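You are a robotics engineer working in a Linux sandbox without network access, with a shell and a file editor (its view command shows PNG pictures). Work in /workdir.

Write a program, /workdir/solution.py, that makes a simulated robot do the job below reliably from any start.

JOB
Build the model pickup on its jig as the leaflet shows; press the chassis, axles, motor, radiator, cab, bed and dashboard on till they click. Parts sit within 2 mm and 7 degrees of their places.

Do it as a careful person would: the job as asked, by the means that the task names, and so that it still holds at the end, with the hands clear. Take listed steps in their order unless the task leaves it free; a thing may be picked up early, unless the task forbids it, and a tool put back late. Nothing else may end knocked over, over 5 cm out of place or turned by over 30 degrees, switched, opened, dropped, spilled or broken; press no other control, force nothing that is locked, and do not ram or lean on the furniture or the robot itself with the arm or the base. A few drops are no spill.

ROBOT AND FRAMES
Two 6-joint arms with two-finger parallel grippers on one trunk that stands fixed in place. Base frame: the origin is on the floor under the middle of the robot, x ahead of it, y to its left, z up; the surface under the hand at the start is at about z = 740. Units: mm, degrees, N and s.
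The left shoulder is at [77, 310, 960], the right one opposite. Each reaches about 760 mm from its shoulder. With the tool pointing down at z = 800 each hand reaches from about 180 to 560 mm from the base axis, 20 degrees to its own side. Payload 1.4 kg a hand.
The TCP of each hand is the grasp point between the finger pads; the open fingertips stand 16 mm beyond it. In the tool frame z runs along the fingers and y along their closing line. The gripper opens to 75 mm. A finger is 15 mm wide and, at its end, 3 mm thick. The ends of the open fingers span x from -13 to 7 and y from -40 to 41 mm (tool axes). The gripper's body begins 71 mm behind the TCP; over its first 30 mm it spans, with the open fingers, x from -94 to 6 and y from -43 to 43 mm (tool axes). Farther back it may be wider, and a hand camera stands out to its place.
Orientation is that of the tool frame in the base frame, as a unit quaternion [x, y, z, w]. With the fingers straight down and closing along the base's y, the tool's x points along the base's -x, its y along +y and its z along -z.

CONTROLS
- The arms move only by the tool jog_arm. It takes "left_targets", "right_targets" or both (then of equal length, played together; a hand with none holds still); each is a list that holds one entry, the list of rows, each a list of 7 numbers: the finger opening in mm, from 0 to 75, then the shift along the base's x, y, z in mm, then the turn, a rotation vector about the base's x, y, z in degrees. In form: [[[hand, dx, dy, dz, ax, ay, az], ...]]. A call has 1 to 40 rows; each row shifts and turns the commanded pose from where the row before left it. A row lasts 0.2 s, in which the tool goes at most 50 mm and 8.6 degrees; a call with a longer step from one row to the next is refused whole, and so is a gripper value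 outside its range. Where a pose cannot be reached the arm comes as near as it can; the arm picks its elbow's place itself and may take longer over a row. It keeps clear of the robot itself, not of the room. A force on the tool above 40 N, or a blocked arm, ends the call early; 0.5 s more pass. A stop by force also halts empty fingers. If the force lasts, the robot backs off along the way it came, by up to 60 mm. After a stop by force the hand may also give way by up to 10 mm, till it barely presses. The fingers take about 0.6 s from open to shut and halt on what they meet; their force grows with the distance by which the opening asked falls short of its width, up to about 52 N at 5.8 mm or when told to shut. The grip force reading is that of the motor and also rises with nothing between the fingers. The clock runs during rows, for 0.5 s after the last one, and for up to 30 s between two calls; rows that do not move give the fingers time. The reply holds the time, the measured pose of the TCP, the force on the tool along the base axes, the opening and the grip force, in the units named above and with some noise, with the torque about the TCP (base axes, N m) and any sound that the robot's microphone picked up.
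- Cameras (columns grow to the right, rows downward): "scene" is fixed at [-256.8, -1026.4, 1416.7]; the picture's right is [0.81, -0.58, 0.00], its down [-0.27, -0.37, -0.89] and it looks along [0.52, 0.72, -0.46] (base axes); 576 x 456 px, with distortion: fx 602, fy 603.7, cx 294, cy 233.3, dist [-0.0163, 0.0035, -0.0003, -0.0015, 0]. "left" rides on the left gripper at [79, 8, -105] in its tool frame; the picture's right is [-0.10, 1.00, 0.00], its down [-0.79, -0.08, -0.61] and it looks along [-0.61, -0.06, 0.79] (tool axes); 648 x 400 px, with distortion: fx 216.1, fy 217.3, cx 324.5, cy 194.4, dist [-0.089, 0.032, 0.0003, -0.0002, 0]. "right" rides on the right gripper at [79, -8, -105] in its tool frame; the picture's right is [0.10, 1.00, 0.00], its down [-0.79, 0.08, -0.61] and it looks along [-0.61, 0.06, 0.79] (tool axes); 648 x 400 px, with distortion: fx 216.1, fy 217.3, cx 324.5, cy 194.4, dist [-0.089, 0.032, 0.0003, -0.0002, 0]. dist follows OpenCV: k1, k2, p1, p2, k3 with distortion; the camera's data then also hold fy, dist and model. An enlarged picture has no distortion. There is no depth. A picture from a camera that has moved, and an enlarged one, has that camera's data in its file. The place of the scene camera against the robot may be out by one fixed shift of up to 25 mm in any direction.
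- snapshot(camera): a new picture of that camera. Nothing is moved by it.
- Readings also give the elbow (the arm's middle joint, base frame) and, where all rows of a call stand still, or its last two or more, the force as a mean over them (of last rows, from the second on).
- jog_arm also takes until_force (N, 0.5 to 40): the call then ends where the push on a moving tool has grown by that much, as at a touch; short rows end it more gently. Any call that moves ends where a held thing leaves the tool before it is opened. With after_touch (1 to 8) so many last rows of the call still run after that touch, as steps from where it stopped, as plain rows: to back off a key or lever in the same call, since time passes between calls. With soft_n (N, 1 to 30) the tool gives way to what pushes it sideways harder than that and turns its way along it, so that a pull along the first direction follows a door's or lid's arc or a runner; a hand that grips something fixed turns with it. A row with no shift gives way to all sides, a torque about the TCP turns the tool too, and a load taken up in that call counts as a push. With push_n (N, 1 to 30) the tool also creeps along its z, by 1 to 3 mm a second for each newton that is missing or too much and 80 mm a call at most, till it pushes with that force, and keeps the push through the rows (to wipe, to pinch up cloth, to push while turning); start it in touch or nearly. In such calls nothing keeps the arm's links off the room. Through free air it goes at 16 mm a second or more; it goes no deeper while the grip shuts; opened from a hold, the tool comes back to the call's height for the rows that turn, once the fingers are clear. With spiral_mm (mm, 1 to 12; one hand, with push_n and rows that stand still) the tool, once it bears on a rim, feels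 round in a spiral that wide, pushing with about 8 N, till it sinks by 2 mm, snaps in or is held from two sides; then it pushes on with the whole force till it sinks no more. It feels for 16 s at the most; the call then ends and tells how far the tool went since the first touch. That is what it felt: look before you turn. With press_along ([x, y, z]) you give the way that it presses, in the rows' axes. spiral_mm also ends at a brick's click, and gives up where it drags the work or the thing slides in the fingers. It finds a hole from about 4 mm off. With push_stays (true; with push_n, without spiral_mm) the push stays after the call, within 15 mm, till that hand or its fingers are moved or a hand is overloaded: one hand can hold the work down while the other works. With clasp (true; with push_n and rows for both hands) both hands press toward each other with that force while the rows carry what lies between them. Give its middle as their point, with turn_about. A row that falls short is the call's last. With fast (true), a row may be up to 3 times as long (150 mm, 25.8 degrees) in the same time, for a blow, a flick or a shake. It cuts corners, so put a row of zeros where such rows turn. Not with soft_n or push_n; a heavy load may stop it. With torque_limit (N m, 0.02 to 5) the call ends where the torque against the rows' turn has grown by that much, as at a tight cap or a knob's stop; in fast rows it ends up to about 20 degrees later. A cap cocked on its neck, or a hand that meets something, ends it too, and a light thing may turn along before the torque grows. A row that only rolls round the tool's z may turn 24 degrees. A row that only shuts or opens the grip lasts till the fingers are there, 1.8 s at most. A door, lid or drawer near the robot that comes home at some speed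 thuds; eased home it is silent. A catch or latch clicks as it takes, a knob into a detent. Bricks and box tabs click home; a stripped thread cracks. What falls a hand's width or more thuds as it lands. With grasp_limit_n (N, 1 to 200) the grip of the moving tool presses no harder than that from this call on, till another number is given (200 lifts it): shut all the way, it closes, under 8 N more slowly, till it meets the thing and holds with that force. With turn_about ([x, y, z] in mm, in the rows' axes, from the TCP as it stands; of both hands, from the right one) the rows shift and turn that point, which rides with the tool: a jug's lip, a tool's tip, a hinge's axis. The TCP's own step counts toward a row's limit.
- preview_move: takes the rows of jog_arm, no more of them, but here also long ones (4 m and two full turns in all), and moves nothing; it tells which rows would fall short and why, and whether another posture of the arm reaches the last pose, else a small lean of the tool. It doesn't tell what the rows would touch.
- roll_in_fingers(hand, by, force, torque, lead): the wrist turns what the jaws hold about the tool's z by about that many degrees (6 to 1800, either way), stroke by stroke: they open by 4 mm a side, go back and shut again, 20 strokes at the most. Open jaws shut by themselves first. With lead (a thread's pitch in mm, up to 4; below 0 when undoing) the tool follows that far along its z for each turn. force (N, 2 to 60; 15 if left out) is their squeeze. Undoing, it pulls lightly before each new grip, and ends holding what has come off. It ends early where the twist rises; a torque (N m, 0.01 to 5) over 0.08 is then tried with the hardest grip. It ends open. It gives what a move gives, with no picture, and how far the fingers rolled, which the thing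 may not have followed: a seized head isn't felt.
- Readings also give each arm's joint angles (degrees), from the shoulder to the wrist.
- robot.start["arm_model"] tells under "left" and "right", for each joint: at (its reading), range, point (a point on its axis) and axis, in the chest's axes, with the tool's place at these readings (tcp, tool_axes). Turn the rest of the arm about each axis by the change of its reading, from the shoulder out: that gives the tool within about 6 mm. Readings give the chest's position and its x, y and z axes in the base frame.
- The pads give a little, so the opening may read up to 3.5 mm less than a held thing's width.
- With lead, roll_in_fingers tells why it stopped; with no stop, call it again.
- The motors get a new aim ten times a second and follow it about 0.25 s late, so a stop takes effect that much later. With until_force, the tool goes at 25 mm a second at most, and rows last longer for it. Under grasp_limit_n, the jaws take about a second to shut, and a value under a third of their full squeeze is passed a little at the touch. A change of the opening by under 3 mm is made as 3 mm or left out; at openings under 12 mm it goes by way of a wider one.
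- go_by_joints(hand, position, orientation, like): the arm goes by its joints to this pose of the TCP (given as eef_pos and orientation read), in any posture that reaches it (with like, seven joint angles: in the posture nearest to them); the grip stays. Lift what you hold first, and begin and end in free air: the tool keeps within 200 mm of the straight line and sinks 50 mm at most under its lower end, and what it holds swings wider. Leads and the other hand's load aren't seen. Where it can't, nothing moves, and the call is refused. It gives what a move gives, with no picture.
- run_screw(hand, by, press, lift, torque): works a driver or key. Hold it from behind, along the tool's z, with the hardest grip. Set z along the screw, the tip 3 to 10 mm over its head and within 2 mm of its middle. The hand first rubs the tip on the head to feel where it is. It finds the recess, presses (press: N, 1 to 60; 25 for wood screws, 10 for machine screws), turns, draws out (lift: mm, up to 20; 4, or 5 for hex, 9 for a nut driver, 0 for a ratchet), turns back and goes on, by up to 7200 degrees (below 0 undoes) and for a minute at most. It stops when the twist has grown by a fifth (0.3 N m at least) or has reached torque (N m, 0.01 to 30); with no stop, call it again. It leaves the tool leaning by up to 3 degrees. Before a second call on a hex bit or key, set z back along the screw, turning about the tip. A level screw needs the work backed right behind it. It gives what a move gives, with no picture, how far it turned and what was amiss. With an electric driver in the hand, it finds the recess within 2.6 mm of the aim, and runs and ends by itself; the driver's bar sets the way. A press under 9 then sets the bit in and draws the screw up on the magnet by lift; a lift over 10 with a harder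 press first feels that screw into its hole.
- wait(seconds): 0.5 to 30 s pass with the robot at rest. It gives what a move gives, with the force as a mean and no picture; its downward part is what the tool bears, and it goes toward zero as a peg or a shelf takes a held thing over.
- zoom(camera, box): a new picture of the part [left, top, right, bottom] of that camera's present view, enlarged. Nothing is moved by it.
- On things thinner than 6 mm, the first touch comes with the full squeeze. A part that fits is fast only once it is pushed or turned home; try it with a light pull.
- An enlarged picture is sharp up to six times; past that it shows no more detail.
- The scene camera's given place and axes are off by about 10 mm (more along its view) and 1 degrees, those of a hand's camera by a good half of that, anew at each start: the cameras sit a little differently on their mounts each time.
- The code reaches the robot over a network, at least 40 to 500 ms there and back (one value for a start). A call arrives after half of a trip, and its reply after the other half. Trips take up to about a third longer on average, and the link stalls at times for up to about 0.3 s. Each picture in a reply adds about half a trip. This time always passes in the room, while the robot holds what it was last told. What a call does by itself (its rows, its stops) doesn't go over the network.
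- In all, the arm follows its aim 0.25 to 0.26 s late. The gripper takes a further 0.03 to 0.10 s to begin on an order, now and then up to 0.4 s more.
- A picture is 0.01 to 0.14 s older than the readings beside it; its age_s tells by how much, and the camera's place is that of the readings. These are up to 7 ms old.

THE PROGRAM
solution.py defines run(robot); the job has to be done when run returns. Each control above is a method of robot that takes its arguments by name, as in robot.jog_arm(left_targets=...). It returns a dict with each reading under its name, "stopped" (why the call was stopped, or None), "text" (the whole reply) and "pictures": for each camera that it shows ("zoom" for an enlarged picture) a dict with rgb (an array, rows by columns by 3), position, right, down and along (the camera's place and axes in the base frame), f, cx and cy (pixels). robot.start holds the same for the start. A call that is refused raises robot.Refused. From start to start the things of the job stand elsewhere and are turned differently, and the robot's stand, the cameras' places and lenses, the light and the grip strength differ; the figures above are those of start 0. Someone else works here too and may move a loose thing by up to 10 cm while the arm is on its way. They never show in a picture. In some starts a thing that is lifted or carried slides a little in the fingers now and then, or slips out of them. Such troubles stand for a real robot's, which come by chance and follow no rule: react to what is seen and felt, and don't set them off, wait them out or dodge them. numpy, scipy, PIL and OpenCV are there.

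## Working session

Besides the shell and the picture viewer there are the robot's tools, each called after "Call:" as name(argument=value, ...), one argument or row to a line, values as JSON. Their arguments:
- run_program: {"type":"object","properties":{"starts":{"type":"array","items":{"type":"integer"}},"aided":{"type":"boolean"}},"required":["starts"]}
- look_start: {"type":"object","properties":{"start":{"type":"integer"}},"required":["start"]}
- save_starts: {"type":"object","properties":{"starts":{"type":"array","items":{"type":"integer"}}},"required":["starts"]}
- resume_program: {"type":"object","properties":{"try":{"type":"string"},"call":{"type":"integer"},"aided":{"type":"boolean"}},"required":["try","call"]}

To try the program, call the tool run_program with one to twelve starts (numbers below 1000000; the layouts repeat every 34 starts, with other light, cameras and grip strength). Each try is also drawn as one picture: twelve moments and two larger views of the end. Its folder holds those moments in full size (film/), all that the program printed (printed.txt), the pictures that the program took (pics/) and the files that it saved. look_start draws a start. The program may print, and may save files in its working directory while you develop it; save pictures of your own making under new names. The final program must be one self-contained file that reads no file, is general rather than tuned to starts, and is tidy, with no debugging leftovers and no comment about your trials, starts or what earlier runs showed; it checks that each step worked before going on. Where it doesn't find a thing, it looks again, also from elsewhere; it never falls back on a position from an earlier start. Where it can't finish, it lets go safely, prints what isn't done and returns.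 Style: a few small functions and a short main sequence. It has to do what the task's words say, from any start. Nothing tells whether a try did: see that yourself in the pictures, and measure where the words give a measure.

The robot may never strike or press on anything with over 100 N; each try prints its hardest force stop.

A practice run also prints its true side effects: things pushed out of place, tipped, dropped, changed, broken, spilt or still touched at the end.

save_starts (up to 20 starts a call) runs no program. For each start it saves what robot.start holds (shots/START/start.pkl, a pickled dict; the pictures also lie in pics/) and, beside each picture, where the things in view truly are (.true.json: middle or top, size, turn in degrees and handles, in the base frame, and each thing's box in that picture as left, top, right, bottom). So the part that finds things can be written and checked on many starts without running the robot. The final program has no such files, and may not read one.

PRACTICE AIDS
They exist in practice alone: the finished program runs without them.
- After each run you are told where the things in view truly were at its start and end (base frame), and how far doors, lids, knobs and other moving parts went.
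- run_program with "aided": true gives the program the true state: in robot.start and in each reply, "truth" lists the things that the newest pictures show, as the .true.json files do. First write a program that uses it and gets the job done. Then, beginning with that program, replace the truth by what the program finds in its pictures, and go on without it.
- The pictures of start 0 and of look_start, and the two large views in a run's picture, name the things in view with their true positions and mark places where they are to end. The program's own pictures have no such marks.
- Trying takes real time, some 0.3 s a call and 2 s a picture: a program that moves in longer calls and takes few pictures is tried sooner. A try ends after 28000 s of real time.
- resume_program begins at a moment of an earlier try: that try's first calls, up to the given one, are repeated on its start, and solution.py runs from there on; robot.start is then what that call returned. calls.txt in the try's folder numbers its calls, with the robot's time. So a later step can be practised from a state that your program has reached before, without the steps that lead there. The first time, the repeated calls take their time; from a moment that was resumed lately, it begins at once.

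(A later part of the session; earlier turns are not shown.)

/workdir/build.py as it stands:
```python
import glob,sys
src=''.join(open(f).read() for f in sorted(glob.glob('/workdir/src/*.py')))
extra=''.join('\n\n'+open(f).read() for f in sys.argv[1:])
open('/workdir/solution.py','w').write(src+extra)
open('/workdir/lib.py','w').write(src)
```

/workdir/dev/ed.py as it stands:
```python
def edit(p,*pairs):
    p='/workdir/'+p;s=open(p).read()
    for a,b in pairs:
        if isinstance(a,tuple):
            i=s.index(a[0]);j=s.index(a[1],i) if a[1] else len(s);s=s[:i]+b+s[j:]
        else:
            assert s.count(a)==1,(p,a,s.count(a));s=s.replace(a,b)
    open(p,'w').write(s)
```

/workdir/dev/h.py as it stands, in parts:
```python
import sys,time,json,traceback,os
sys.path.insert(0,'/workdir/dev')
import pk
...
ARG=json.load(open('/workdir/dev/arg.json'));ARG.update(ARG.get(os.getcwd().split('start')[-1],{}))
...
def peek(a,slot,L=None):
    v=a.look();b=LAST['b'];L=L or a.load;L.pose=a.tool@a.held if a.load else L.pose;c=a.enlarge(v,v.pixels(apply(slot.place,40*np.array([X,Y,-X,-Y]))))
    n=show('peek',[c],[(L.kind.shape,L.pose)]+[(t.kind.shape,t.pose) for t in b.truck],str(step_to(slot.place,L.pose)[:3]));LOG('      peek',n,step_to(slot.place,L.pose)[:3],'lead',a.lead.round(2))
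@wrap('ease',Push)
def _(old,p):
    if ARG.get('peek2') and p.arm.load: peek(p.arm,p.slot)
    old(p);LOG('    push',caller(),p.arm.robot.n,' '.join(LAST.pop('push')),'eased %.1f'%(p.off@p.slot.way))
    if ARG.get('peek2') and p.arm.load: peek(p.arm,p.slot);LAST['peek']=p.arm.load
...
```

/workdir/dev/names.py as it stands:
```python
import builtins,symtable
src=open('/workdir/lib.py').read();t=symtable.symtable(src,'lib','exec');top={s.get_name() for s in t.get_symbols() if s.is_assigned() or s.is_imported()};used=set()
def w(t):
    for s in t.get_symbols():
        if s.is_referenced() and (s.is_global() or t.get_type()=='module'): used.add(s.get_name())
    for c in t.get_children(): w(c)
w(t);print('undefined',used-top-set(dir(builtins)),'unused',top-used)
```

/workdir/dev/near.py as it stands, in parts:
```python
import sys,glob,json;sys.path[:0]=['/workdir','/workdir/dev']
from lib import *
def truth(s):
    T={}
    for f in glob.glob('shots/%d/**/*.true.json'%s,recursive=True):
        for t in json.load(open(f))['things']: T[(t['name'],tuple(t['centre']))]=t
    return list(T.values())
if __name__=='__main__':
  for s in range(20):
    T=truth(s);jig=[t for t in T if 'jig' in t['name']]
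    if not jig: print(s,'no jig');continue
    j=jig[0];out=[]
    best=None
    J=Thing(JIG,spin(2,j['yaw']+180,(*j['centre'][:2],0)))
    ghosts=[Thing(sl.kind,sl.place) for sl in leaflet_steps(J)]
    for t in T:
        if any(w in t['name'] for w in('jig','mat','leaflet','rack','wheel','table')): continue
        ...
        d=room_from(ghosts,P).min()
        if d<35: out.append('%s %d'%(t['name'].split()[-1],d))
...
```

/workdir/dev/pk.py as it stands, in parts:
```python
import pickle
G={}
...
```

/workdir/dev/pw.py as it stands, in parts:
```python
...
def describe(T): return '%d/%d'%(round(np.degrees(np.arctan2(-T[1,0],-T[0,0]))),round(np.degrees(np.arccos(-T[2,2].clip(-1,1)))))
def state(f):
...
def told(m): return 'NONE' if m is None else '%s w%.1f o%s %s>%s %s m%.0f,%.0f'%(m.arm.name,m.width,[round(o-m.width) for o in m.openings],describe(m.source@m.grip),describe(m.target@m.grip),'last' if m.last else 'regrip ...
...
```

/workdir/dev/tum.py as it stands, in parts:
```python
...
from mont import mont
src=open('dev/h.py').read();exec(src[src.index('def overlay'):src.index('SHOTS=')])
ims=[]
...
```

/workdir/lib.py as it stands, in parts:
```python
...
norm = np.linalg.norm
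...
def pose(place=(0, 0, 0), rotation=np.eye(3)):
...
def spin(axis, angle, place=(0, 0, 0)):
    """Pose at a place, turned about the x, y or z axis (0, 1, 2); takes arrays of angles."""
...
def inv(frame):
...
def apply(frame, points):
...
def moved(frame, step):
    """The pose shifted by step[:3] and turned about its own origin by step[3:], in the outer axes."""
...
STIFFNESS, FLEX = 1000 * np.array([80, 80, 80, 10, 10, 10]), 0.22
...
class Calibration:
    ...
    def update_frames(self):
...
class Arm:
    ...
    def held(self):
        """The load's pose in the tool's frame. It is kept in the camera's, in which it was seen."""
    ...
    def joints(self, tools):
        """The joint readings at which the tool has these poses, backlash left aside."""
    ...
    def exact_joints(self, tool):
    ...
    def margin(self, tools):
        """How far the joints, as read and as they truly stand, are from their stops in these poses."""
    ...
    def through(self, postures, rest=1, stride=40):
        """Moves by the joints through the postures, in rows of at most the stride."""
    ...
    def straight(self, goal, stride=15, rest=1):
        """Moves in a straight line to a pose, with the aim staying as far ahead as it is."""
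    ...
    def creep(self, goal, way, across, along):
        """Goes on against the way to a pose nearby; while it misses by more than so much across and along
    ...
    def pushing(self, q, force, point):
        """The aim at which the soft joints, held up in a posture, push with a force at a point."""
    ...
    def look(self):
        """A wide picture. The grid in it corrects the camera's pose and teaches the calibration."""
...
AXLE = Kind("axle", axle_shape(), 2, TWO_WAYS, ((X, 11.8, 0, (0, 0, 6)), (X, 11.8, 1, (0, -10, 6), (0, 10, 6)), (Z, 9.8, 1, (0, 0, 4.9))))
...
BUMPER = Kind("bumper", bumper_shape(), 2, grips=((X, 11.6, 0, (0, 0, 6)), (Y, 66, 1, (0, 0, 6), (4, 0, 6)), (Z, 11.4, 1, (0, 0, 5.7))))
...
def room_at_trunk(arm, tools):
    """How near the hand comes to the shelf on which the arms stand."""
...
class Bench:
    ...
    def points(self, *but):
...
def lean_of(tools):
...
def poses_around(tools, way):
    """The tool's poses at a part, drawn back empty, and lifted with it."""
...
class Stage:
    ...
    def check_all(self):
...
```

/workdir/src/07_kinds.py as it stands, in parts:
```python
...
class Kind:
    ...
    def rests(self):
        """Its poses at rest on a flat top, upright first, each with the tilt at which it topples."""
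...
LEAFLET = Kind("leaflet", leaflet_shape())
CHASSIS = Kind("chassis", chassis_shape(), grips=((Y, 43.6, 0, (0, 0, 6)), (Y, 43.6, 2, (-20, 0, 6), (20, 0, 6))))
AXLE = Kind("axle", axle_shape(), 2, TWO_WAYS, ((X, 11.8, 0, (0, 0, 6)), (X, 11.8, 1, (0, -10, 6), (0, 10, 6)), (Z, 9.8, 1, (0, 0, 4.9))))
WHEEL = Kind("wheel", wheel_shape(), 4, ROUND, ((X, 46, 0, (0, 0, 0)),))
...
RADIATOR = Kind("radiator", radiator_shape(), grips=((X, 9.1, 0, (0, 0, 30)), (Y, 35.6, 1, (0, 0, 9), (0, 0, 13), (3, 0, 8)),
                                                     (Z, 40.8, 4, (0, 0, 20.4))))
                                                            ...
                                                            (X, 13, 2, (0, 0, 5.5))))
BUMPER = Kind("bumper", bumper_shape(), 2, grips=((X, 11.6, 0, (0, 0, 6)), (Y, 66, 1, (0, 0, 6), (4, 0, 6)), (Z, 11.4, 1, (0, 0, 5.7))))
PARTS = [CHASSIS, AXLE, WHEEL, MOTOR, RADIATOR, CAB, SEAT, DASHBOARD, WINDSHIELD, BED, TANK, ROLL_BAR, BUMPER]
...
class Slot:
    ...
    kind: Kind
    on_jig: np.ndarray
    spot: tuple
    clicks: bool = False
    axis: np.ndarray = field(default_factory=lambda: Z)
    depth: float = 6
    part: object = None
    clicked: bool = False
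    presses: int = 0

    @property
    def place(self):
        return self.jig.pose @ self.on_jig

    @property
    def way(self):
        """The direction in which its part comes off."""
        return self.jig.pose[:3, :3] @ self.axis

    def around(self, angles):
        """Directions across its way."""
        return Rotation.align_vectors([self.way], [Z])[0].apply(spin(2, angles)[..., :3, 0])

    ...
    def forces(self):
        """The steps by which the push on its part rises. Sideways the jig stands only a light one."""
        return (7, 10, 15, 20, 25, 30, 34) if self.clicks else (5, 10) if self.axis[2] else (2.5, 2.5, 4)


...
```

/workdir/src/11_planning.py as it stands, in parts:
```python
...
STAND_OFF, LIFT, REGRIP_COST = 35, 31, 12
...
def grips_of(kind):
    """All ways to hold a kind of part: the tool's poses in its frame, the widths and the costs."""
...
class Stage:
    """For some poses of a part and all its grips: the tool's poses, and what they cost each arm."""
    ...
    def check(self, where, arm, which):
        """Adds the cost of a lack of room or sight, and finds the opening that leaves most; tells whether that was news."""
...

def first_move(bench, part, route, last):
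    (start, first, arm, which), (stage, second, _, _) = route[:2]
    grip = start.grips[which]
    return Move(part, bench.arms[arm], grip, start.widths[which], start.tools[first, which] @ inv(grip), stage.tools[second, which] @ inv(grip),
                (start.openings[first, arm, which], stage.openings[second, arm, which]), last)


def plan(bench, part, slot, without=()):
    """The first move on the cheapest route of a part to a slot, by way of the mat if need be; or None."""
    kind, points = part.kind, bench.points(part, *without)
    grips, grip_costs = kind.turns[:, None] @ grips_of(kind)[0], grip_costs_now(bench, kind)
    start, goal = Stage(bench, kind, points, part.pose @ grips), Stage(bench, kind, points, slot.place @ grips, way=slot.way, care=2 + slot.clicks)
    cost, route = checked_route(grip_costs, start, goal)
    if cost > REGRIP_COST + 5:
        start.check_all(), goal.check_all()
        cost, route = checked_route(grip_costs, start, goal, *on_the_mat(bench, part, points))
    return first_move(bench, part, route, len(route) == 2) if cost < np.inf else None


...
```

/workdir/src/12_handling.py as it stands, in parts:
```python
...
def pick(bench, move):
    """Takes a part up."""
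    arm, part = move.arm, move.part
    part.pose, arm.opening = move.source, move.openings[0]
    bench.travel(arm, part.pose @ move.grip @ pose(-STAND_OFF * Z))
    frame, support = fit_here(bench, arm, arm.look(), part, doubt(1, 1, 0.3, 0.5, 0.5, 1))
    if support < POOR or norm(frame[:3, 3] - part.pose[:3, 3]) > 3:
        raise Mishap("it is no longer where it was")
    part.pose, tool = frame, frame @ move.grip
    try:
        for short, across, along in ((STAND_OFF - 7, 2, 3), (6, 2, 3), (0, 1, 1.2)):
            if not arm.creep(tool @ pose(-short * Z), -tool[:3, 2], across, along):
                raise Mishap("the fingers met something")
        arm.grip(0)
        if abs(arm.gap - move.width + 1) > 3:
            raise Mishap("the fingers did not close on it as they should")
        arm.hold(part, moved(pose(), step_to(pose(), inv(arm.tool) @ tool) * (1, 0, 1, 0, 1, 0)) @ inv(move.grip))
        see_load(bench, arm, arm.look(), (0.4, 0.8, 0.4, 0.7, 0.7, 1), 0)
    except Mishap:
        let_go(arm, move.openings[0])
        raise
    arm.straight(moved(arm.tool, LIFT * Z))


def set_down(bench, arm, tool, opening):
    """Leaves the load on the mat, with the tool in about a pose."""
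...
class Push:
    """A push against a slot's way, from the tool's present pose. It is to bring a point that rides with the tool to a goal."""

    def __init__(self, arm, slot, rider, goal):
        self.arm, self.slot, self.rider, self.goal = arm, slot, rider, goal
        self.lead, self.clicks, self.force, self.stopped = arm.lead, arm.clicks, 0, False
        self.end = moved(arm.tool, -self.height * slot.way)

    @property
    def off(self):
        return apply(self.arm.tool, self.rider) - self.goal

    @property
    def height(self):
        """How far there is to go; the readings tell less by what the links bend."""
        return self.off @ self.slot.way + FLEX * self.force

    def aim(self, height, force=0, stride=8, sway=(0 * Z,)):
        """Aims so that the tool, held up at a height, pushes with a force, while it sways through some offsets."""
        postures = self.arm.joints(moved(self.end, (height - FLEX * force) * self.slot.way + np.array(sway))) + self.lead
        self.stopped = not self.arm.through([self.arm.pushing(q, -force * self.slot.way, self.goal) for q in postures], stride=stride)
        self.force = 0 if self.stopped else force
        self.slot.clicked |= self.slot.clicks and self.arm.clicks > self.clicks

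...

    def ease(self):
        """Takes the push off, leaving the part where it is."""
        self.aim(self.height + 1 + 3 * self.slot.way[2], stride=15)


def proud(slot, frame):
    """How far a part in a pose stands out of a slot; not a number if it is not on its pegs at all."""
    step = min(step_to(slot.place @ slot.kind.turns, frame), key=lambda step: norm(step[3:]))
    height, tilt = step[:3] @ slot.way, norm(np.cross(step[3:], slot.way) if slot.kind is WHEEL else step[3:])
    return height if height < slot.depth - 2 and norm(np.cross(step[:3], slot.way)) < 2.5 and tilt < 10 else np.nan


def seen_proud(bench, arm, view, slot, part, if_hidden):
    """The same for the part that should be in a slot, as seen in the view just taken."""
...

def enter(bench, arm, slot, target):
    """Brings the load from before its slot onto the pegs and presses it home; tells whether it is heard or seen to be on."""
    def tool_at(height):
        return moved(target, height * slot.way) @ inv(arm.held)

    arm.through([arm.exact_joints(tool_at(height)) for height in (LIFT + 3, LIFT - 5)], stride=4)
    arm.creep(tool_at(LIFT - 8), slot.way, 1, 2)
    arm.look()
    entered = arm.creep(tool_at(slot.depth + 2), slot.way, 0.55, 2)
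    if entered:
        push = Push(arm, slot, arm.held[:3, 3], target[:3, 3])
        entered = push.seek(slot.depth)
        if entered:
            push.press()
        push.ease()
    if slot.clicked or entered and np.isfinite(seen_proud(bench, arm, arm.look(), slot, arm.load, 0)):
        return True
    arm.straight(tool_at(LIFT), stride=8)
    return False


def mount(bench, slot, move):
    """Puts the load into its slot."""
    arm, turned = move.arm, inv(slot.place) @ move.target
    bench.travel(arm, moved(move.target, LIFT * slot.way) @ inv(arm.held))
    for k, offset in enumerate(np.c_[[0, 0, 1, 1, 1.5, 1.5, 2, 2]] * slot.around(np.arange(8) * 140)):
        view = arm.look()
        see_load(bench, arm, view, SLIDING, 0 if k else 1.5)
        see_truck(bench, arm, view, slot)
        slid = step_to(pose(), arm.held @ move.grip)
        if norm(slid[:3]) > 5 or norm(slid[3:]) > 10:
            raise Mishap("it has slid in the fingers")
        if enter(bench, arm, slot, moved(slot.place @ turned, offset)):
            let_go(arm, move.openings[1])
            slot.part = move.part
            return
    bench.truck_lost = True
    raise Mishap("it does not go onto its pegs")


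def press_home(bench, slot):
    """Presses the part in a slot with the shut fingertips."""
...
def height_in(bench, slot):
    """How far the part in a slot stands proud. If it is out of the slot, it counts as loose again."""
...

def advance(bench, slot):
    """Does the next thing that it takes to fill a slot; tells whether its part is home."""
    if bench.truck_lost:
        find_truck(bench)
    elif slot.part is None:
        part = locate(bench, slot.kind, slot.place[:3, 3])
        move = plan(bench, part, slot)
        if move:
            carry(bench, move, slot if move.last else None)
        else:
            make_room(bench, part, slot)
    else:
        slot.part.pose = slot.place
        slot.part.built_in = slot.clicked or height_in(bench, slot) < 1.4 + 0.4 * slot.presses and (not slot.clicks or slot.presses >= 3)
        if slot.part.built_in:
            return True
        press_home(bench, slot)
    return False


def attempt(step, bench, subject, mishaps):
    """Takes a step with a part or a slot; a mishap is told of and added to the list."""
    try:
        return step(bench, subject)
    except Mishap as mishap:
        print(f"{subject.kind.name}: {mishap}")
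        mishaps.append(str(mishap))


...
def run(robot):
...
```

```bash
cd /workdir && tar czf backup/$(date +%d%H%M).tgz src dev/*.py && cat > /tmp/e.py <<'EOF'
import sys;sys.path.insert(0,'/workdir/dev')
from ed import edit
edit('src/12_handling.py',
(("    def aim(self, height, force=0, stride=8, sway=(0 * Z,)):","def proud(slot, frame):"),
'''    def steer(self, shift):
        """Shifts the line along which it aims."""
        self.end = moved(self.end, shift - self.slot.way * (shift @ self.slot.way))

    def aim(self, height, force=0, stride=8, sway=0):
        """Aims so that the tool, held up at a height, pushes with a force. It may sway round a circle meanwhile."""
        circle = self.slot.around(np.arange(9) * 60) * np.c_[[0.5, 1, 1, 1, 1, 1, 1, 0.5, 0]] if sway else np.zeros((1, 3))
        postures = self.arm.joints(moved(self.end, (height - FLEX * force) * self.slot.way + sway * circle)) + self.lead
        self.stopped = not self.arm.through([self.arm.pushing(q, -force * self.slot.way, self.goal) for q in postures], stride=stride)
        self.force = 0 if self.stopped else force
        self.slot.clicked |= self.slot.clicks and self.arm.clicks > self.clicks

    def seek(self, tips):
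        """Rubs a part over the tips of its pegs, steering it toward them; tells whether it slid on."""
        force = self.slot.forces[0]
        self.aim(tips - 1.5, stride=2)
        self.aim(tips - 1.5, force, stride=4)
        for sway in (3, 4) if self.slot.from_above else (2.5, 3, 3.5, 4, 4.5):
            if tips - 2.7 < self.height < tips + 3:
                self.steer(-0.8 * self.off)
                self.aim(tips - 1.5, force, 6, sway)
        return self.height <= tips - 2.7

    def press(self, sway=0):
        """Pushes harder step by step, till the part clicks or has gone as far as it can."""
        for force in self.slot.forces[1:]:
            if not self.slot.clicked and not self.stopped and norm(self.arm.force) < 35 and self.height > -3:
                self.aim(min(self.height, 3), force, sway=sway)

    def ease(self):
        """Takes the push off, along the line on which the part has come to run. A wheel would follow the fingers,
        so a little of the push stays on it."""
        self.steer(self.off + self.goal - apply(self.end, self.rider) if not self.slot.from_above else 0 * Z)
        self.aim(self.height + (4 if self.slot.from_above else -3), stride=15)


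'''),
(("def enter(bench, arm, slot, target):","def mount(bench, slot, move):"),
'''def push_on(bench, arm, slot, target):
    """Pushes the load from just before its pegs onto them; tells whether it is heard or seen to be on."""
    push = Push(arm, slot, arm.held[:3, 3], target[:3, 3])
    if not push.seek(slot.depth):
        push.ease(4 if slot.from_above else 1)
        return slot.clicked
    for sway in (0, 3, 4):
        push.press(sway)
        push.ease(4 if slot.from_above else -3)
        height = 0 if slot.clicked else seen_proud(bench, arm, arm.look(), slot, arm.load, 0)
        if slot.clicks or not height > 1:
            break
        push.follow()
    return np.isfinite(height)


def enter(bench, arm, slot, target):
    """Brings the load from before its slot onto the pegs, or else back again; tells whether it is on."""
    def tool_at(height):
        return moved(target, height * slot.way) @ inv(arm.held)

    arm.through([arm.exact_joints(tool_at(height)) for height in (LIFT + 3, LIFT - 5)], stride=4)
    arm.creep(tool_at(LIFT - 8), slot.way, 1, 2)
    arm.look()
    if arm.creep(tool_at(slot.depth + 2), slot.way, 0.55, 2) and push_on(bench, arm, slot, target):
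        return True
    arm.straight(tool_at(LIFT), stride=8)
    return False


'''),
(("    def ease(self):","def proud(slot, frame):"),
'''    def ease(self, back):
        """Takes the push off, aiming so far back from where the part is."""
        self.aim(self.height + back, stride=15)

    def follow(self):
        """Shifts its line to that on which the part has come to run."""
        self.steer(apply(self.arm.tool, self.rider) - apply(self.end, self.rider))


'''),
("    push.press()\n    push.ease()\n    slot.presses","    push.press()\n    push.ease(4)\n    slot.presses"),
("    arm.straight(moved(arm.tool, LIFT * Z))\n\n\ndef set_down","    arm.straight(moved(arm.tool, LIFT * way_up(bench, part)))\n\n\ndef set_down"),
(("        slot.part.pose = slot.place\n","def attempt("),
'''        return check(bench, slot)
    return False


'''),
("def advance(bench, slot):",'''def check(bench, slot):
    """Tells whether the part in a slot is home. If not, it is pressed; a wheel counts as loose, to be put on anew."""
    part, limit = slot.part, min(1.3 + 0.4 * slot.checks, 2.1)
    part.pose, slot.checks = slot.place, slot.checks + 1
    part.built_in = slot.clicked or height_in(bench, slot) < limit and (not slot.clicks or slot.presses >= 3)
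    if not part.built_in and slot.from_above:
        press_home(bench, slot)
    elif not part.built_in:
        slot.part = None
    return part.built_in


def advance(bench, slot):'''),
)
edit('src/07_kinds.py',
("    presses: int = 0\n","    presses: int = 0\n    checks: int = 0\n"),
("    def around(self, angles):",'''    @property
    def from_above(self):
        return self.axis[2] > 0.5

    def around(self, angles):'''),
("(5, 10) if self.axis[2] else","(5, 10) if self.from_above else"),
("(Y, 43.6, 2, (-20, 0, 6), (20, 0, 6))))","(Y, 43.6, 2, (-20, 0, 6), (20, 0, 6)),\n                                                  (X, 11.7, 3, (7.85, 0, 5))))"),
)
edit('src/11_planning.py',
("def first_move(bench, part, route, last):",'''def way_up(bench, part):
    """The way in which a loose part is lifted: up, unless it hangs on an axle."""
    return next((slot.way for slot in bench.slots if slot.kind is part.kind and norm(part.pose[:3, 3] - slot.place[:3, 3]) < 18), Z)


def first_move(bench, part, route, last):'''),
("    start, goal = Stage(bench, kind, points, part.pose @ grips), Stage(bench, kind, points, slot.place @ grips, way=slot.way, care=2 + slot.clicks)\n",
 "    start = Stage(bench, kind, points, part.pose @ grips, way=way_up(bench, part))\n    goal = Stage(bench, kind, points, slot.place @ grips, way=slot.way, care=2 + slot.clicks)\n"),
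)
edit('dev/h.py',
("def _(old,p):\n    if ARG.get('peek2') and p.arm.load: peek(p.arm,p.slot)\n    old(p);","def _(old,p,back):\n    if ARG.get('peek2') and p.arm.load: peek(p.arm,p.slot)\n    old(p,back);"),
)
EOF
python /tmp/e.py && python build.py dev/h.py && python dev/names.py; sed -n '/^class Push/,/^def proud/p' src/12_handling.py | tail -25
export OMP_NUM_THREADS=1 OPENBLAS_NUM_THREADS=1; python - <<'EOF'
import sys;sys.path.insert(0,'dev')
from pw import *
b,slot,part=state('045_start50/s0244.pkl');print(told(plan(b,part,slot)))
print(len(grips_of(CHASSIS)[0]),(grips_of(CHASSIS)[1]<20).sum())
for f in sorted(__import__('glob').glob('runs/045_start47/s0*.pkl'))[-6:]: print(f)
EOF
```

```text
undefined set() unused {'run'}
        force = self.slot.forces[0]
        self.aim(tips - 1.5, stride=2)
        self.aim(tips - 1.5, force, stride=4)
        for sway in (3, 4) if self.slot.from_above else (2.5, 3, 3.5, 4, 4.5):
            if tips - 2.7 < self.height < tips + 3:
                self.steer(-0.8 * self.off)
                self.aim(tips - 1.5, force, 6, sway)
        return self.height <= tips - 2.7

    def press(self, sway=0):
        """Pushes harder step by step, till the part clicks or has gone as far as it can."""
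        for force in self.slot.forces[1:]:
            if not self.slot.clicked and not self.stopped and norm(self.arm.force) < 35 and self.height > -3:
                self.aim(min(self.height, 3), force, sway=sway)

    def ease(self, back):
        """Takes the push off, aiming so far back from where the part is."""
        self.aim(self.height + back, stride=15)

    def follow(self):
        """Shifts its line to that on which the part has come to run."""
        self.steer(apply(self.arm.tool, self.rider) - apply(self.end, self.rider))


def proud(slot, frame):
NONE
723 80
runs/045_start47/s0506.pkl
runs/045_start47/s0509.pkl
runs/045_start47/s0560.pkl
runs/045_start47/s0574.pkl
runs/045_start47/s0586.pkl
runs/045_start47/s0600.pkl
```

```bash
cd /workdir && export OMP_NUM_THREADS=1 OPENBLAS_NUM_THREADS=1; python - <<'EOF'
import sys;sys.path.insert(0,'dev')
from pw import *
b,slot,part=state('045_start50/s0244.pkl');kind=part.kind;points=b.points(part)
print(part.pose[:3,3],b.arms[0].calibration.base[:3,3],len(b.clutter))
G,W,C=grips_of(kind);grips=kind.turns[:,None]@G
S=Stage(b,kind,points,part.pose@grips);c0=S.costs.copy();S.check_all()
T=Stage(b,kind,points,slot.place@grips,way=slot.way,care=3);t0=T.costs.copy();T.check_all()
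for g in np.flatnonzero(W<20):
    tool=S.tools[0,g]
    if lean_of(tool)<75: print(g,describe(tool),G[g][:3,3],'start',c0[0,:,g],S.costs[0,:,g],'goal',t0[0,:,g],T.costs[0,:,g],'trunk',room_at_trunk(b.arms[0],np.array(poses_around(tool,Z))),'marg',[a.margin(np.array(poses_around(tool,Z))).min().round() for a in b.arms])
EOF
```

```text
[13.7 25.2 -0. ] [-163.6  -13.4 -754.3] 9093
666 173/40 [ 7.8 12.  17.8] start [inf inf] [inf inf] goal [6.2 6.2] [11.3 11.3] trunk [ 8.  34.4 23.3] marg [np.float64(-11.0), np.float64(-27.0)]
667 173/40 [ 7.8 10.4 15.8] start [inf inf] [inf inf] goal [6.2 6.2] [11.3 11.3] trunk [ 6.2 32.5 21.7] marg [np.float64(-11.0), np.float64(-27.0)]
668 173/40 [ 7.8  8.8 13.9] start [inf inf] [inf inf] goal [6.2 6.2] [11.3 11.3] trunk [ 4.3 30.6 20. ] marg [np.float64(-11.0), np.float64(-27.0)]
669 173/40 [ 7.8  5.9 10.5] start [inf inf] [inf inf] goal [6.2 6.2] [11.3 11.3] trunk [ 0.9 27.2 17.1] marg [np.float64(-10.0), np.float64(-27.0)]
670 173/40 [7.8 2.7 6.7] start [inf inf] [inf inf] goal [6.2 6.2] [11.3 11.3] trunk [-2.9 23.5 13.8] marg [np.float64(-10.0), np.float64(-26.0)]
671 173/30 [ 7.8  9.6 19.7] start [inf inf] [inf inf] goal [2.6 2.6] [3.8 3.8] trunk [ 1.  19.4 13.6] marg [np.float64(-3.0), np.float64(-20.0)]
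672 173/30 [ 7.8  8.4 17.5] start [inf inf] [inf inf] goal [2.6 2.6] [3.8 3.8] trunk [-0.3 17.7 12.3] marg [np.float64(-3.0), np.float64(-20.0)]
673 173/30 [ 7.8  7.1 15.3] start [inf inf] [inf inf] goal [2.6 2.6] [3.8 3.8] trunk [-2.2 16.4 11. ] marg [np.float64(-2.0), np.float64(-20.0)]
674 173/30 [ 7.8  4.9 11.4] start [inf inf] [inf inf] goal [2.6 2.6] [3.8 3.8] trunk [-6.1 14.1  8.7] marg [np.float64(-2.0), np.float64(-20.0)]
675 173/20 [ 7.8  6.9 21.1] start [2.2 inf] [inf inf] goal [1. 1.] [1.5 1.5] trunk [-14.4   9.7  -2.1] marg [np.float64(5.0), np.float64(-13.0)]
676 173/20 [ 7.8  6.1 18.8] start [2.2 inf] [inf inf] goal [1. 1.] [1.5 1.5] trunk [-15.3   8.8  -3. ] marg [np.float64(5.0), np.float64(-13.0)]
677 173/20 [ 7.8  5.2 16.4] start [inf inf] [inf inf] goal [1. 1.] [1.5 1.5] trunk [-16.2   7.9  -3.9] marg [np.float64(5.0), np.float64(-13.0)]
678 173/20 [ 7.8  3.7 12.2] start [inf inf] [inf inf] goal [1. 1.] [3.5 3.5] trunk [-17.8   5.8  -5.5] marg [np.float64(5.0), np.float64(-13.0)]
679 173/10 [ 7.8  4.  22.1] start [0.5 inf] [inf inf] goal [0.3 0.2] [0.6 0.6] trunk [-28. -14. -20.] marg [np.float64(12.0), np.float64(-6.0)]
680 173/10 [ 7.8  3.6 19.6] start [0.5 inf] [inf inf] goal [0.3 0.2] [0.7 0.7] trunk [-28.8 -14.4 -20.4] marg [np.float64(12.0), np.float64(-6.0)]
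681 173/10 [ 7.8  3.2 17.1] start [inf inf] [inf inf] goal [0.3 0.2] [1.5 1.5] trunk [-29.2 -14.9 -20.9] marg [np.float64(12.0), np.float64(-6.0)]
682 -7/10 [ 7.8  2.1 22.4] start [0.1 0.1] [inf inf] goal [inf inf] [inf inf] trunk [-14.2  -7.4 -13.4] marg [np.float64(40.0), np.float64(40.0)]
683 173/0 [ 7.8  1.  22.5] start [0.1 inf] [inf inf] goal [0.3 0.1] [0.8 0.7] trunk [-40.2 -35.5 -35.4] marg [np.float64(18.0), np.float64(1.0)]
684 173/0 [ 7.8  1.  20. ] start [0.1 inf] [inf inf] goal [0.2 0.1] [2.  1.8] trunk [-40.3 -35.5 -35.5] marg [np.float64(18.0), np.float64(1.0)]
685 173/0 [ 7.8  1.  17.5] start [0.1 inf] [inf inf] goal [0.2 0.1] [5.4 5.2] trunk [-40.3 -35.6 -35.5] marg [np.float64(18.0), np.float64(1.0)]
686 -7/0 [ 7.8 -1.  22.5] start [0. 0.] [inf inf] goal [inf inf] [inf inf] trunk [-40.8 -40.1 -40.1] marg [np.float64(45.0), np.float64(49.0)]
687 -7/0 [ 7.8 -1.  20. ] start [0. 0.] [inf inf] goal [inf inf] [inf inf] trunk [-40.8 -40.1 -40.1] marg [np.float64(45.0), np.float64(49.0)]
688 -7/0 [ 7.8 -1.  17.5] start [0. 0.] [inf inf] goal [inf inf] [inf inf] trunk [-40.9 -40.2 -40.2] marg [np.float64(46.0), np.float64(50.0)]
689 173/10 [ 7.9 -2.1 22.4] start [0.1 1.4] [inf inf] goal [inf inf] [inf inf] trunk [-65.1 -70.5 -64.4] marg [np.float64(24.0), np.float64(7.0)]
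690 -7/10 [ 7.9 -4.  22.1] start [0.1 0.1] [inf inf] goal [inf inf] [inf inf] trunk [-64.4 -69.7 -63.6] marg [np.float64(45.0), np.float64(50.0)]
691 -7/10 [ 7.9 -3.6 19.6] start [0.1 0.1] [inf inf] goal [inf inf] [inf inf] trunk [-64.  -69.3 -63.3] marg [np.float64(45.0), np.float64(50.0)]
692 -7/10 [ 7.9 -3.2 17.1] start [inf inf] [inf inf] goal [inf inf] [inf inf] trunk [-63.6 -68.9 -62.9] marg [np.float64(45.0), np.float64(50.0)]
693 -7/20 [ 7.9 -6.9 21.1] start [0.3 0.3] [inf inf] goal [inf inf] [inf inf] trunk [-84.1 -95.4 -83.4] marg [np.float64(39.0), np.float64(43.0)]
694 -7/20 [ 7.9 -6.1 18.8] start [0.3 0.3] [inf inf] goal [inf inf] [inf inf] trunk [-83.3 -94.6 -82.6] marg [np.float64(40.0), np.float64(43.0)]
695 -7/20 [ 7.9 -5.2 16.4] start [inf inf] [inf inf] goal [inf inf] [inf inf] trunk [-82.5 -93.8 -81.8] marg [np.float64(40.0), np.float64(43.0)]
696 -7/20 [ 7.9 -3.7 12.2] start [inf inf] [inf inf] goal [inf inf] [inf inf] trunk [-81.1 -92.3 -80.4] marg [np.float64(40.0), np.float64(43.0)]
697 -7/30 [ 7.9 -9.6 19.7] start [0.9 0.9] [inf inf] goal [inf inf] [inf inf] trunk [ -99.5 -116.3  -98.8] marg [np.float64(33.0), np.float64(38.0)]
698 -7/30 [ 7.9 -8.4 17.5] start [inf inf] [inf inf] goal [inf inf] [inf inf] trunk [ -98.3 -115.1  -97.6] marg [np.float64(33.0), np.float64(38.0)]
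699 -7/30 [ 7.9 -7.1 15.3] start [inf inf] [inf inf] goal [inf inf] [inf inf] trunk [ -97.1 -113.9  -96.4] marg [np.float64(34.0), np.float64(38.0)]
700 -7/30 [ 7.9 -4.9 11.4] start [inf inf] [inf inf] goal [inf inf] [inf inf] trunk [ -95.  -111.7  -94.2] marg [np.float64(34.0), np.float64(38.0)]
701 -7/40 [  7.9 -12.   17.8] start [2.1 2.1] [inf inf] goal [inf inf] [inf inf] trunk [-110.  -131.8 -109.3] marg [np.float64(26.0), np.float64(35.0)]
702 -7/40 [  7.9 -10.4  15.8] start [inf inf] [inf inf] goal [inf inf] [inf inf] trunk [-108.5 -130.3 -107.7] marg [np.float64(26.0), np.float64(35.0)]
703 -7/40 [ 7.9 -8.8 13.9] start [inf inf] [inf inf] goal [inf inf] [inf inf] trunk [-106.9 -128.7 -106.2] marg [np.float64(27.0), np.float64(35.0)]
704 -7/40 [ 7.9 -5.9 10.5] start [inf inf] [inf inf] goal [inf inf] [inf inf] trunk [-104.1 -125.9 -103.4] marg [np.float64(27.0), np.float64(35.0)]
705 -7/40 [ 7.9 -2.7  6.7] start [inf inf] [inf inf] goal [inf inf] [inf inf] trunk [-101.  -122.8 -100.3] marg [np.float64(28.0), np.float64(35.0)]
```

```bash
cd /workdir && export OMP_NUM_THREADS=1 OPENBLAS_NUM_THREADS=1; python - <<'EOF'
import sys;sys.path.insert(0,'dev')
from pw import *
from near import truth
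b,slot,part=state('045_start50/s0244.pkl')
for a in b.arms: print(apply(inv(a.calibration.base),part.middle),a.calibration.values[:6])
for t in truth(16): print(t['name'],t['centre'],t['size'],t['yaw'],t['tilt'])
for s in range(20):
    T=truth(s);P=[t for t in T if not any(w in t['name'] for w in('jig','mat','leaflet','rack','table'))]
    jig=[t for t in T if 'jig' in t['name']]
    P.sort(key=lambda t:t['centre'][0]);print(s,len(P),jig and jig[0]['centre'][:2],[(t['name'].split()[-1],round(t['centre'][0]),round(t['centre'][1])) for t in P[:3]])
EOF
```

```text
[195.1  35.  758. ] [72.6 -8.2 -5.5 -0.3 -1.4 -0.2]
[199.2  34.8 754.7] [71.6 -9.4 -3.  -0.  -0.9 -0. ]
chrome truck bumper [212.0, 327.0, 754.0] [15.0, 66.0, 16.0] -99.0 0
whitewall wheel [334.0, 311.0, 773.0] [46.0, 46.0, 16.0] -90.0 90
whitewall wheel [380.0, 311.0, 773.0] [46.0, 46.0, 16.0] -90.0 90
chrome truck bumper [208.0, 268.0, 754.0] [15.0, 66.0, 16.0] 17.0 0
whitewall wheel [426.0, 311.0, 773.0] [46.0, 46.0, 16.0] -90.0 90
whitewall wheel [472.0, 311.0, 773.0] [46.0, 46.0, 16.0] -90.0 90
tan bucket seat [417.0, -193.0, 763.0] [25.0, 22.0, 35.0] 95.0 0
tan bucket seat [444.0, -244.0, 763.0] [25.0, 22.0, 35.0] 74.0 0
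chrome windshield [222.0, -225.0, 761.0] [12.0, 54.0, 30.0] 89.0 0
chrome roll bar [353.0, -335.0, 769.0] [14.0, 47.0, 47.0] -107.0 0
white fuel tank [191.0, -288.0, 760.0] [21.0, 38.0, 28.0] -46.0 0
black chassis [201.0, 35.0, 754.0] [246.0, 44.0, 16.0] 83.0 0
gray axle [443.0, 185.0, 751.0] [12.0, 100.0, 10.0] -90.0 0
gray axle [443.0, 237.0, 751.0] [12.0, 100.0, 10.0] -90.0 0
yellow truck motor [332.0, 154.0, 765.0] [44.0, 45.0, 38.0] 120.0 0
chrome radiator shell [466.0, 58.0, 753.0] [14.0, 55.0, 41.0] -171.0 90
0 16 [] [('seat', 225, -242), ('shell', 248, -68), ('seat', 250, -171)]
1 16 [] [('seat', 292, -126), ('motor', 297, 29), ('shell', 299, 109)]
2 16 [] [('bar', 321, -156), ('motor', 332, 51), ('seat', 375, -108)]
3 16 [] [('chassis', 290, -42), ('bumper', 327, 228), ('bumper', 336, 148)]
4 16 [] [('bumper', 264, 122), ('seat', 291, -63), ('axle', 321, 57)]
5 16 [] [('windshield', 289, -294), ('bumper', 297, 220), ('bumper', 303, 21)]
6 16 [] [('shell', 228, 79), ('bumper', 252, 392), ('motor', 264, 173)]
7 16 [] [('windshield', 309, -182), ('bumper', 325, 237), ('tank', 341, -362)]
8 16 [] [('seat', 260, -51), ('windshield', 307, -238), ('shell', 317, 181)]
9 16 [] [('shell', 200, 120), ('seat', 204, -311), ('bumper', 254, 139)]
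10 16 [] [('bar', 243, -379), ('bumper', 272, 168), ('windshield', 277, -349)]
11 16 [] [('seat', 249, -246), ('bar', 254, -293), ('shell', 264, 28)]
12 16 [] [('seat', 231, -66), ('windshield', 242, -181), ('bumper', 255, 220)]
13 16 [] [('motor', 294, -35), ('bumper', 301, 344), ('tank', 321, -300)]
14 16 [] [('bumper', 197, 312), ('seat', 212, -57), ('shell', 221, 235)]
15 16 [] [('windshield', 195, -73), ('bumper', 202, 145), ('shell', 206, 252)]
16 16 [] [('tank', 191, -288), ('chassis', 201, 35), ('bumper', 208, 268)]
17 16 [] [('tank', 202, -316), ('chassis', 273, -40), ('bumper', 313, 318)]
18 16 [] [('motor', 292, -97), ('seat', 296, -337), ('seat', 304, -293)]
19 16 [] [('bar', 247, -323), ('bumper', 248, 213), ('shell', 250, 44)]
```

```bash
cd /workdir && python - <<'EOF'
import sys;sys.path.insert(0,'/workdir/dev')
from ed import edit
edit('src/07_kinds.py',("(X, 11.7, 3, (7.85, 0, 5))))","(Y, 7.6, 4, (-13, 18, 5), (-13, -18, 5)), (X, 11.7, 4, (7.85, 0, 5))))"))
EOF
python build.py dev/h.py; cat > dev/shelf.py <<'EOF'
"""share of yaws at which a part near the shelf can be gripped at all"""
import sys;sys.path.insert(0,'/workdir/dev')
from pw import *
b,slot,part=state('045_start50/s0244.pkl');print(told(plan(b,part,slot)))
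for a in b.arms:
    c=a.calibration;c.values=c.USUAL.copy();c.values[:2]=260-187,-11;c.update_frames()
for kind in PARTS:
    if kind is WHEEL or len(sys.argv)>1 and kind.name not in sys.argv[1:]: continue
    rest=kind.rests[0][0] if kind is not RADIATOR else min((r for r,_ in kind.rests),key=lambda r:r[2,0])
    out=[]
    for x in (190,200,212,225):
        row=''
        for y in (0,120,240,340):
            n=0
            for yaw in range(0,180,30):
                P=spin(2,yaw+7,(x-187,-y,0))@rest
                if apply(P,kind.shape.outline)[:,0].min()<-28-.3*kind.shape.radius: n+=1;continue
                S=Stage(b,kind,np.zeros((0,3)),P@kind.turns[:,None]@grips_of(kind)[0])
                ok=False
                for e in np.argwhere(np.isfinite(S.costs)):
                    S.check(*e)
                    if np.isfinite(S.costs[tuple(e)]): ok=True;break
                n+=ok
            row+=str(n)
        out.append('%d:%s'%(x,row))
    print('%-10s'%kind.name,*out,flush=True)
EOF
export OMP_NUM_THREADS=1 OPENBLAS_NUM_THREADS=1; time python dev/shelf.py
```

```text
right w7.6 o[8, 8] 83/10>-60/10 regrip [ 45.7 -91.2] m28,24
chassis    190:6544 200:6666 212:6666 225:6666
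axle       190:4444 200:5555 212:6666 225:6666
motor      190:6666 200:6666 212:6666 225:6666
radiator   190:5555 200:6666 212:6666 225:6666
cab        190:6666 200:6666 212:6666 225:6666
seat       190:6666 200:6666 212:6666 225:6666
dashboard  190:6666 200:6666 212:6666 225:6666
windshield 190:6666 200:6666 212:6666 225:6666
bed        190:6666 200:6666 212:6666 225:6666
tank       190:6666 200:6666 212:6666 225:6666
roll bar   190:6666 200:6666 212:6666 225:6666
bumper     190:5444 200:5555 212:6666 225:6666
real	0m52.399s
user	0m51.474s
sys	0m0.126s
```

```bash
cd /workdir && export OMP_NUM_THREADS=1 OPENBLAS_NUM_THREADS=1; python - <<'EOF'
import sys;sys.path.insert(0,'/workdir/dev')
from pw import *
b,slot,part=state('045_start50/s0244.pkl')
for a in b.arms:
    c=a.calibration;c.values=c.USUAL.copy();c.values[:2]=260-187,-11;c.update_frames()
for kind in (BUMPER,AXLE,RADIATOR):
  rest=kind.rests[0][0] if kind is not RADIATOR else min((r for r,_ in kind.rests),key=lambda r:r[2,0])
  for x in (190,197,204):
    out=[]
    for yaw in range(0,180,15):
        P=spin(2,yaw,(x-187,-200,0))@rest
        S=Stage(b,kind,np.zeros((0,3)),P@kind.turns[:,None]@grips_of(kind)[0])
        E=np.argwhere(np.isfinite(S.costs))
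        r=[room_at_trunk(b.arms[a],np.array(poses_around(S.tools[w,g],Z))).min() for w,a,g in E]
        out.append('%d'%max(r))
    print(kind.name,x,*out)
EOF
```

```text
bumper 190 25 17 11 6 0 -12 -18 -10 -1 4 9 16
bumper 197 32 24 18 13 6 -5 -11 -3 5 11 16 23
bumper 204 39 31 25 20 13 1 -4 3 12 18 23 30
axle 190 -22 -7 3 11 18 25 32 25 18 11 3 -10
axle 197 -16 0 10 18 25 32 39 32 25 18 10 -3
axle 204 -9 4 17 25 32 39 46 39 32 25 17 3
radiator 190 -2 -6 -1 5 10 15 22 15 8 12 19 26
radiator 197 4 0 5 12 17 22 29 22 15 19 26 33
radiator 204 11 5 12 19 24 29 36 29 22 26 33 40
```

```bash
cd /workdir && export OMP_NUM_THREADS=1 OPENBLAS_NUM_THREADS=1; python - <<'EOF'
import sys;sys.path.insert(0,'dev')
from near import *
import collections
D=collections.defaultdict(list)
for s in range(20):
    T=truth(s);W=np.array([t['centre'] for t in T if 'wheel' in t['name']])
    if len(W)<4: print(s,'wheels',len(W));continue
    off=np.array([216,300.5])-W.mean(0)[:2]
    D['off'].append('%d'%off[0])
    for t in T:
        if 'wheel' not in t['name']: D[t['name'].split()[-1]].append('%d,%d'%tuple(np.array(t['centre'][:2])+off)+('/%d'%t['yaw'] if 'axle' in t['name'] or 'chas' in t['name'] else ''))
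for k,v in D.items(): print(k,' '.join(v))
EOF
```

```text
off -237 -287 -337 -287 -287 -287 -237 -337 -287 -187 -237 -237 -237 -287 -187 -187 -187 -187 -287 -237
bumper 15,356 114,147 305,370 59,269 194,380 92,176 40,317 49,237 -23,211 146,149 10,309 16,110 15,331 59,269 -12,276 13,74 62,351 150,101 91,353 67,228 137,381 35,257 45,300 65,166 69,365 18,259 14,333 346,265 201,357 10,251 290,377 15,134 25,316 21,257 126,357 148,181 134,363 50,227 110,380 11,252
seat 13,-81 -12,-152 5,-86 63,-214 38,-118 358,-256 191,-263 143,-106 4,26 70,-156 303,-90 147,-257 138,112 308,65 157,40 251,-187 -27,-61 299,-44 17,-221 78,-196 140,32 137,-115 12,-256 284,28 -6,-26 151,-109 136,-82 302,-54 25,-117 150,63 279,78 65,-197 230,-203 257,-254 156,-160 143,-251 9,-197 17,-153 195,-259 98,-167
windshield 155,-259 196,-192 86,-250 59,-176 166,-188 2,-204 146,9 -28,-142 20,-248 147,-269 40,-259 161,-234 5,-141 148,-270 218,-216 8,-83 35,-235 300,-266 153,-179 118,-267
bar 182,-347 112,-284 -16,-166 254,-328 183,-380 17,-344 216,-304 128,-303 343,-303 82,-350 6,-289 17,-303 18,-285 322,-290 104,-299 25,-320 166,-345 233,-271 58,-327 10,-283
tank 103,-378 101,-351 316,-343 342,-308 50,-373 20,-282 361,-282 4,-322 226,-340 154,-378 116,-328 82,-321 169,-376 34,-310 165,-289 344,-310 4,-298 15,-276 118,-354 83,-376
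chassis 86,0/-90 86,0/-90 117,-4/-90 3,47/-90 86,0/-90 129,-31/85 86,0/-90 86,0/-90 86,0/-90 88,10/77 45,49/-90 86,0/-90 86,0/-90 86,0/-90 86,0/-90 86,0/-90 14,24/83 86,0/-90 86,0/-90 86,0/-90
axle 201,190/175 378,269/-95 136,195/71 254,242/-81 70,57/-178 365,251/-94 317,246/-89 285,98/2 256,174/-90 34,146/-88 292,49/-168 32,231/89 268,161/-134 156,183/-41 219,160/85 256,238/105 295,97/176 229,197/59 256,174/-90 304,36/174 126,229/-74 265,183/-141 135,-38/-176 235,164/14 260,231/-103 288,43/170 144,201/32 252,175/-66 308,61/0 256,226/-90 243,171/95 256,226/-90 256,174/-90 256,226/-90 299,27/164 256,226/-90 151,176/47 235,205/-14 204,138/98 313,197/-2
motor 35,253 10,68 -5,40 108,-37 164,232 272,200 27,112 141,236 110,202 146,194 157,143 146,194 167,230 7,-45 146,194 373,259 145,143 258,167 5,42 157,228
shell 11,21 12,148 216,121 103,102 78,183 83,194 -9,18 97,167 30,170 13,209 305,-41 27,17 129,-46 73,220 34,174 19,241 279,47 188,145 69,156 13,83
```

```bash
cd /workdir && python - <<'EOF'
import sys;sys.path.insert(0,'/workdir/dev')
from ed import edit
edit('src/07_kinds.py',("(Y, 66, 1, (0, 0, 6), (4, 0, 6)), (Z, 11.4, 1, (0, 0, 5.7))))","(Y, 66, 1, (0, 0, 6), (4, 0, 6)), (Z, 11.4, 1, (0, 0, 5.7)),\n                                                  (X, 14.7, 6, (1.55, -20, 6), (1.55, 20, 6))))"))
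EOF
python build.py dev/h.py; export OMP_NUM_THREADS=1 OPENBLAS_NUM_THREADS=1; python dev/shelf.py bumper; cat dev/arg.json
```

```text
right w7.6 o[8, 8] 83/10>-60/10 regrip [ 45.7 -91.2] m28,24
bumper     190:6666 200:6666 212:6666 225:6666
{"bad":6}
```

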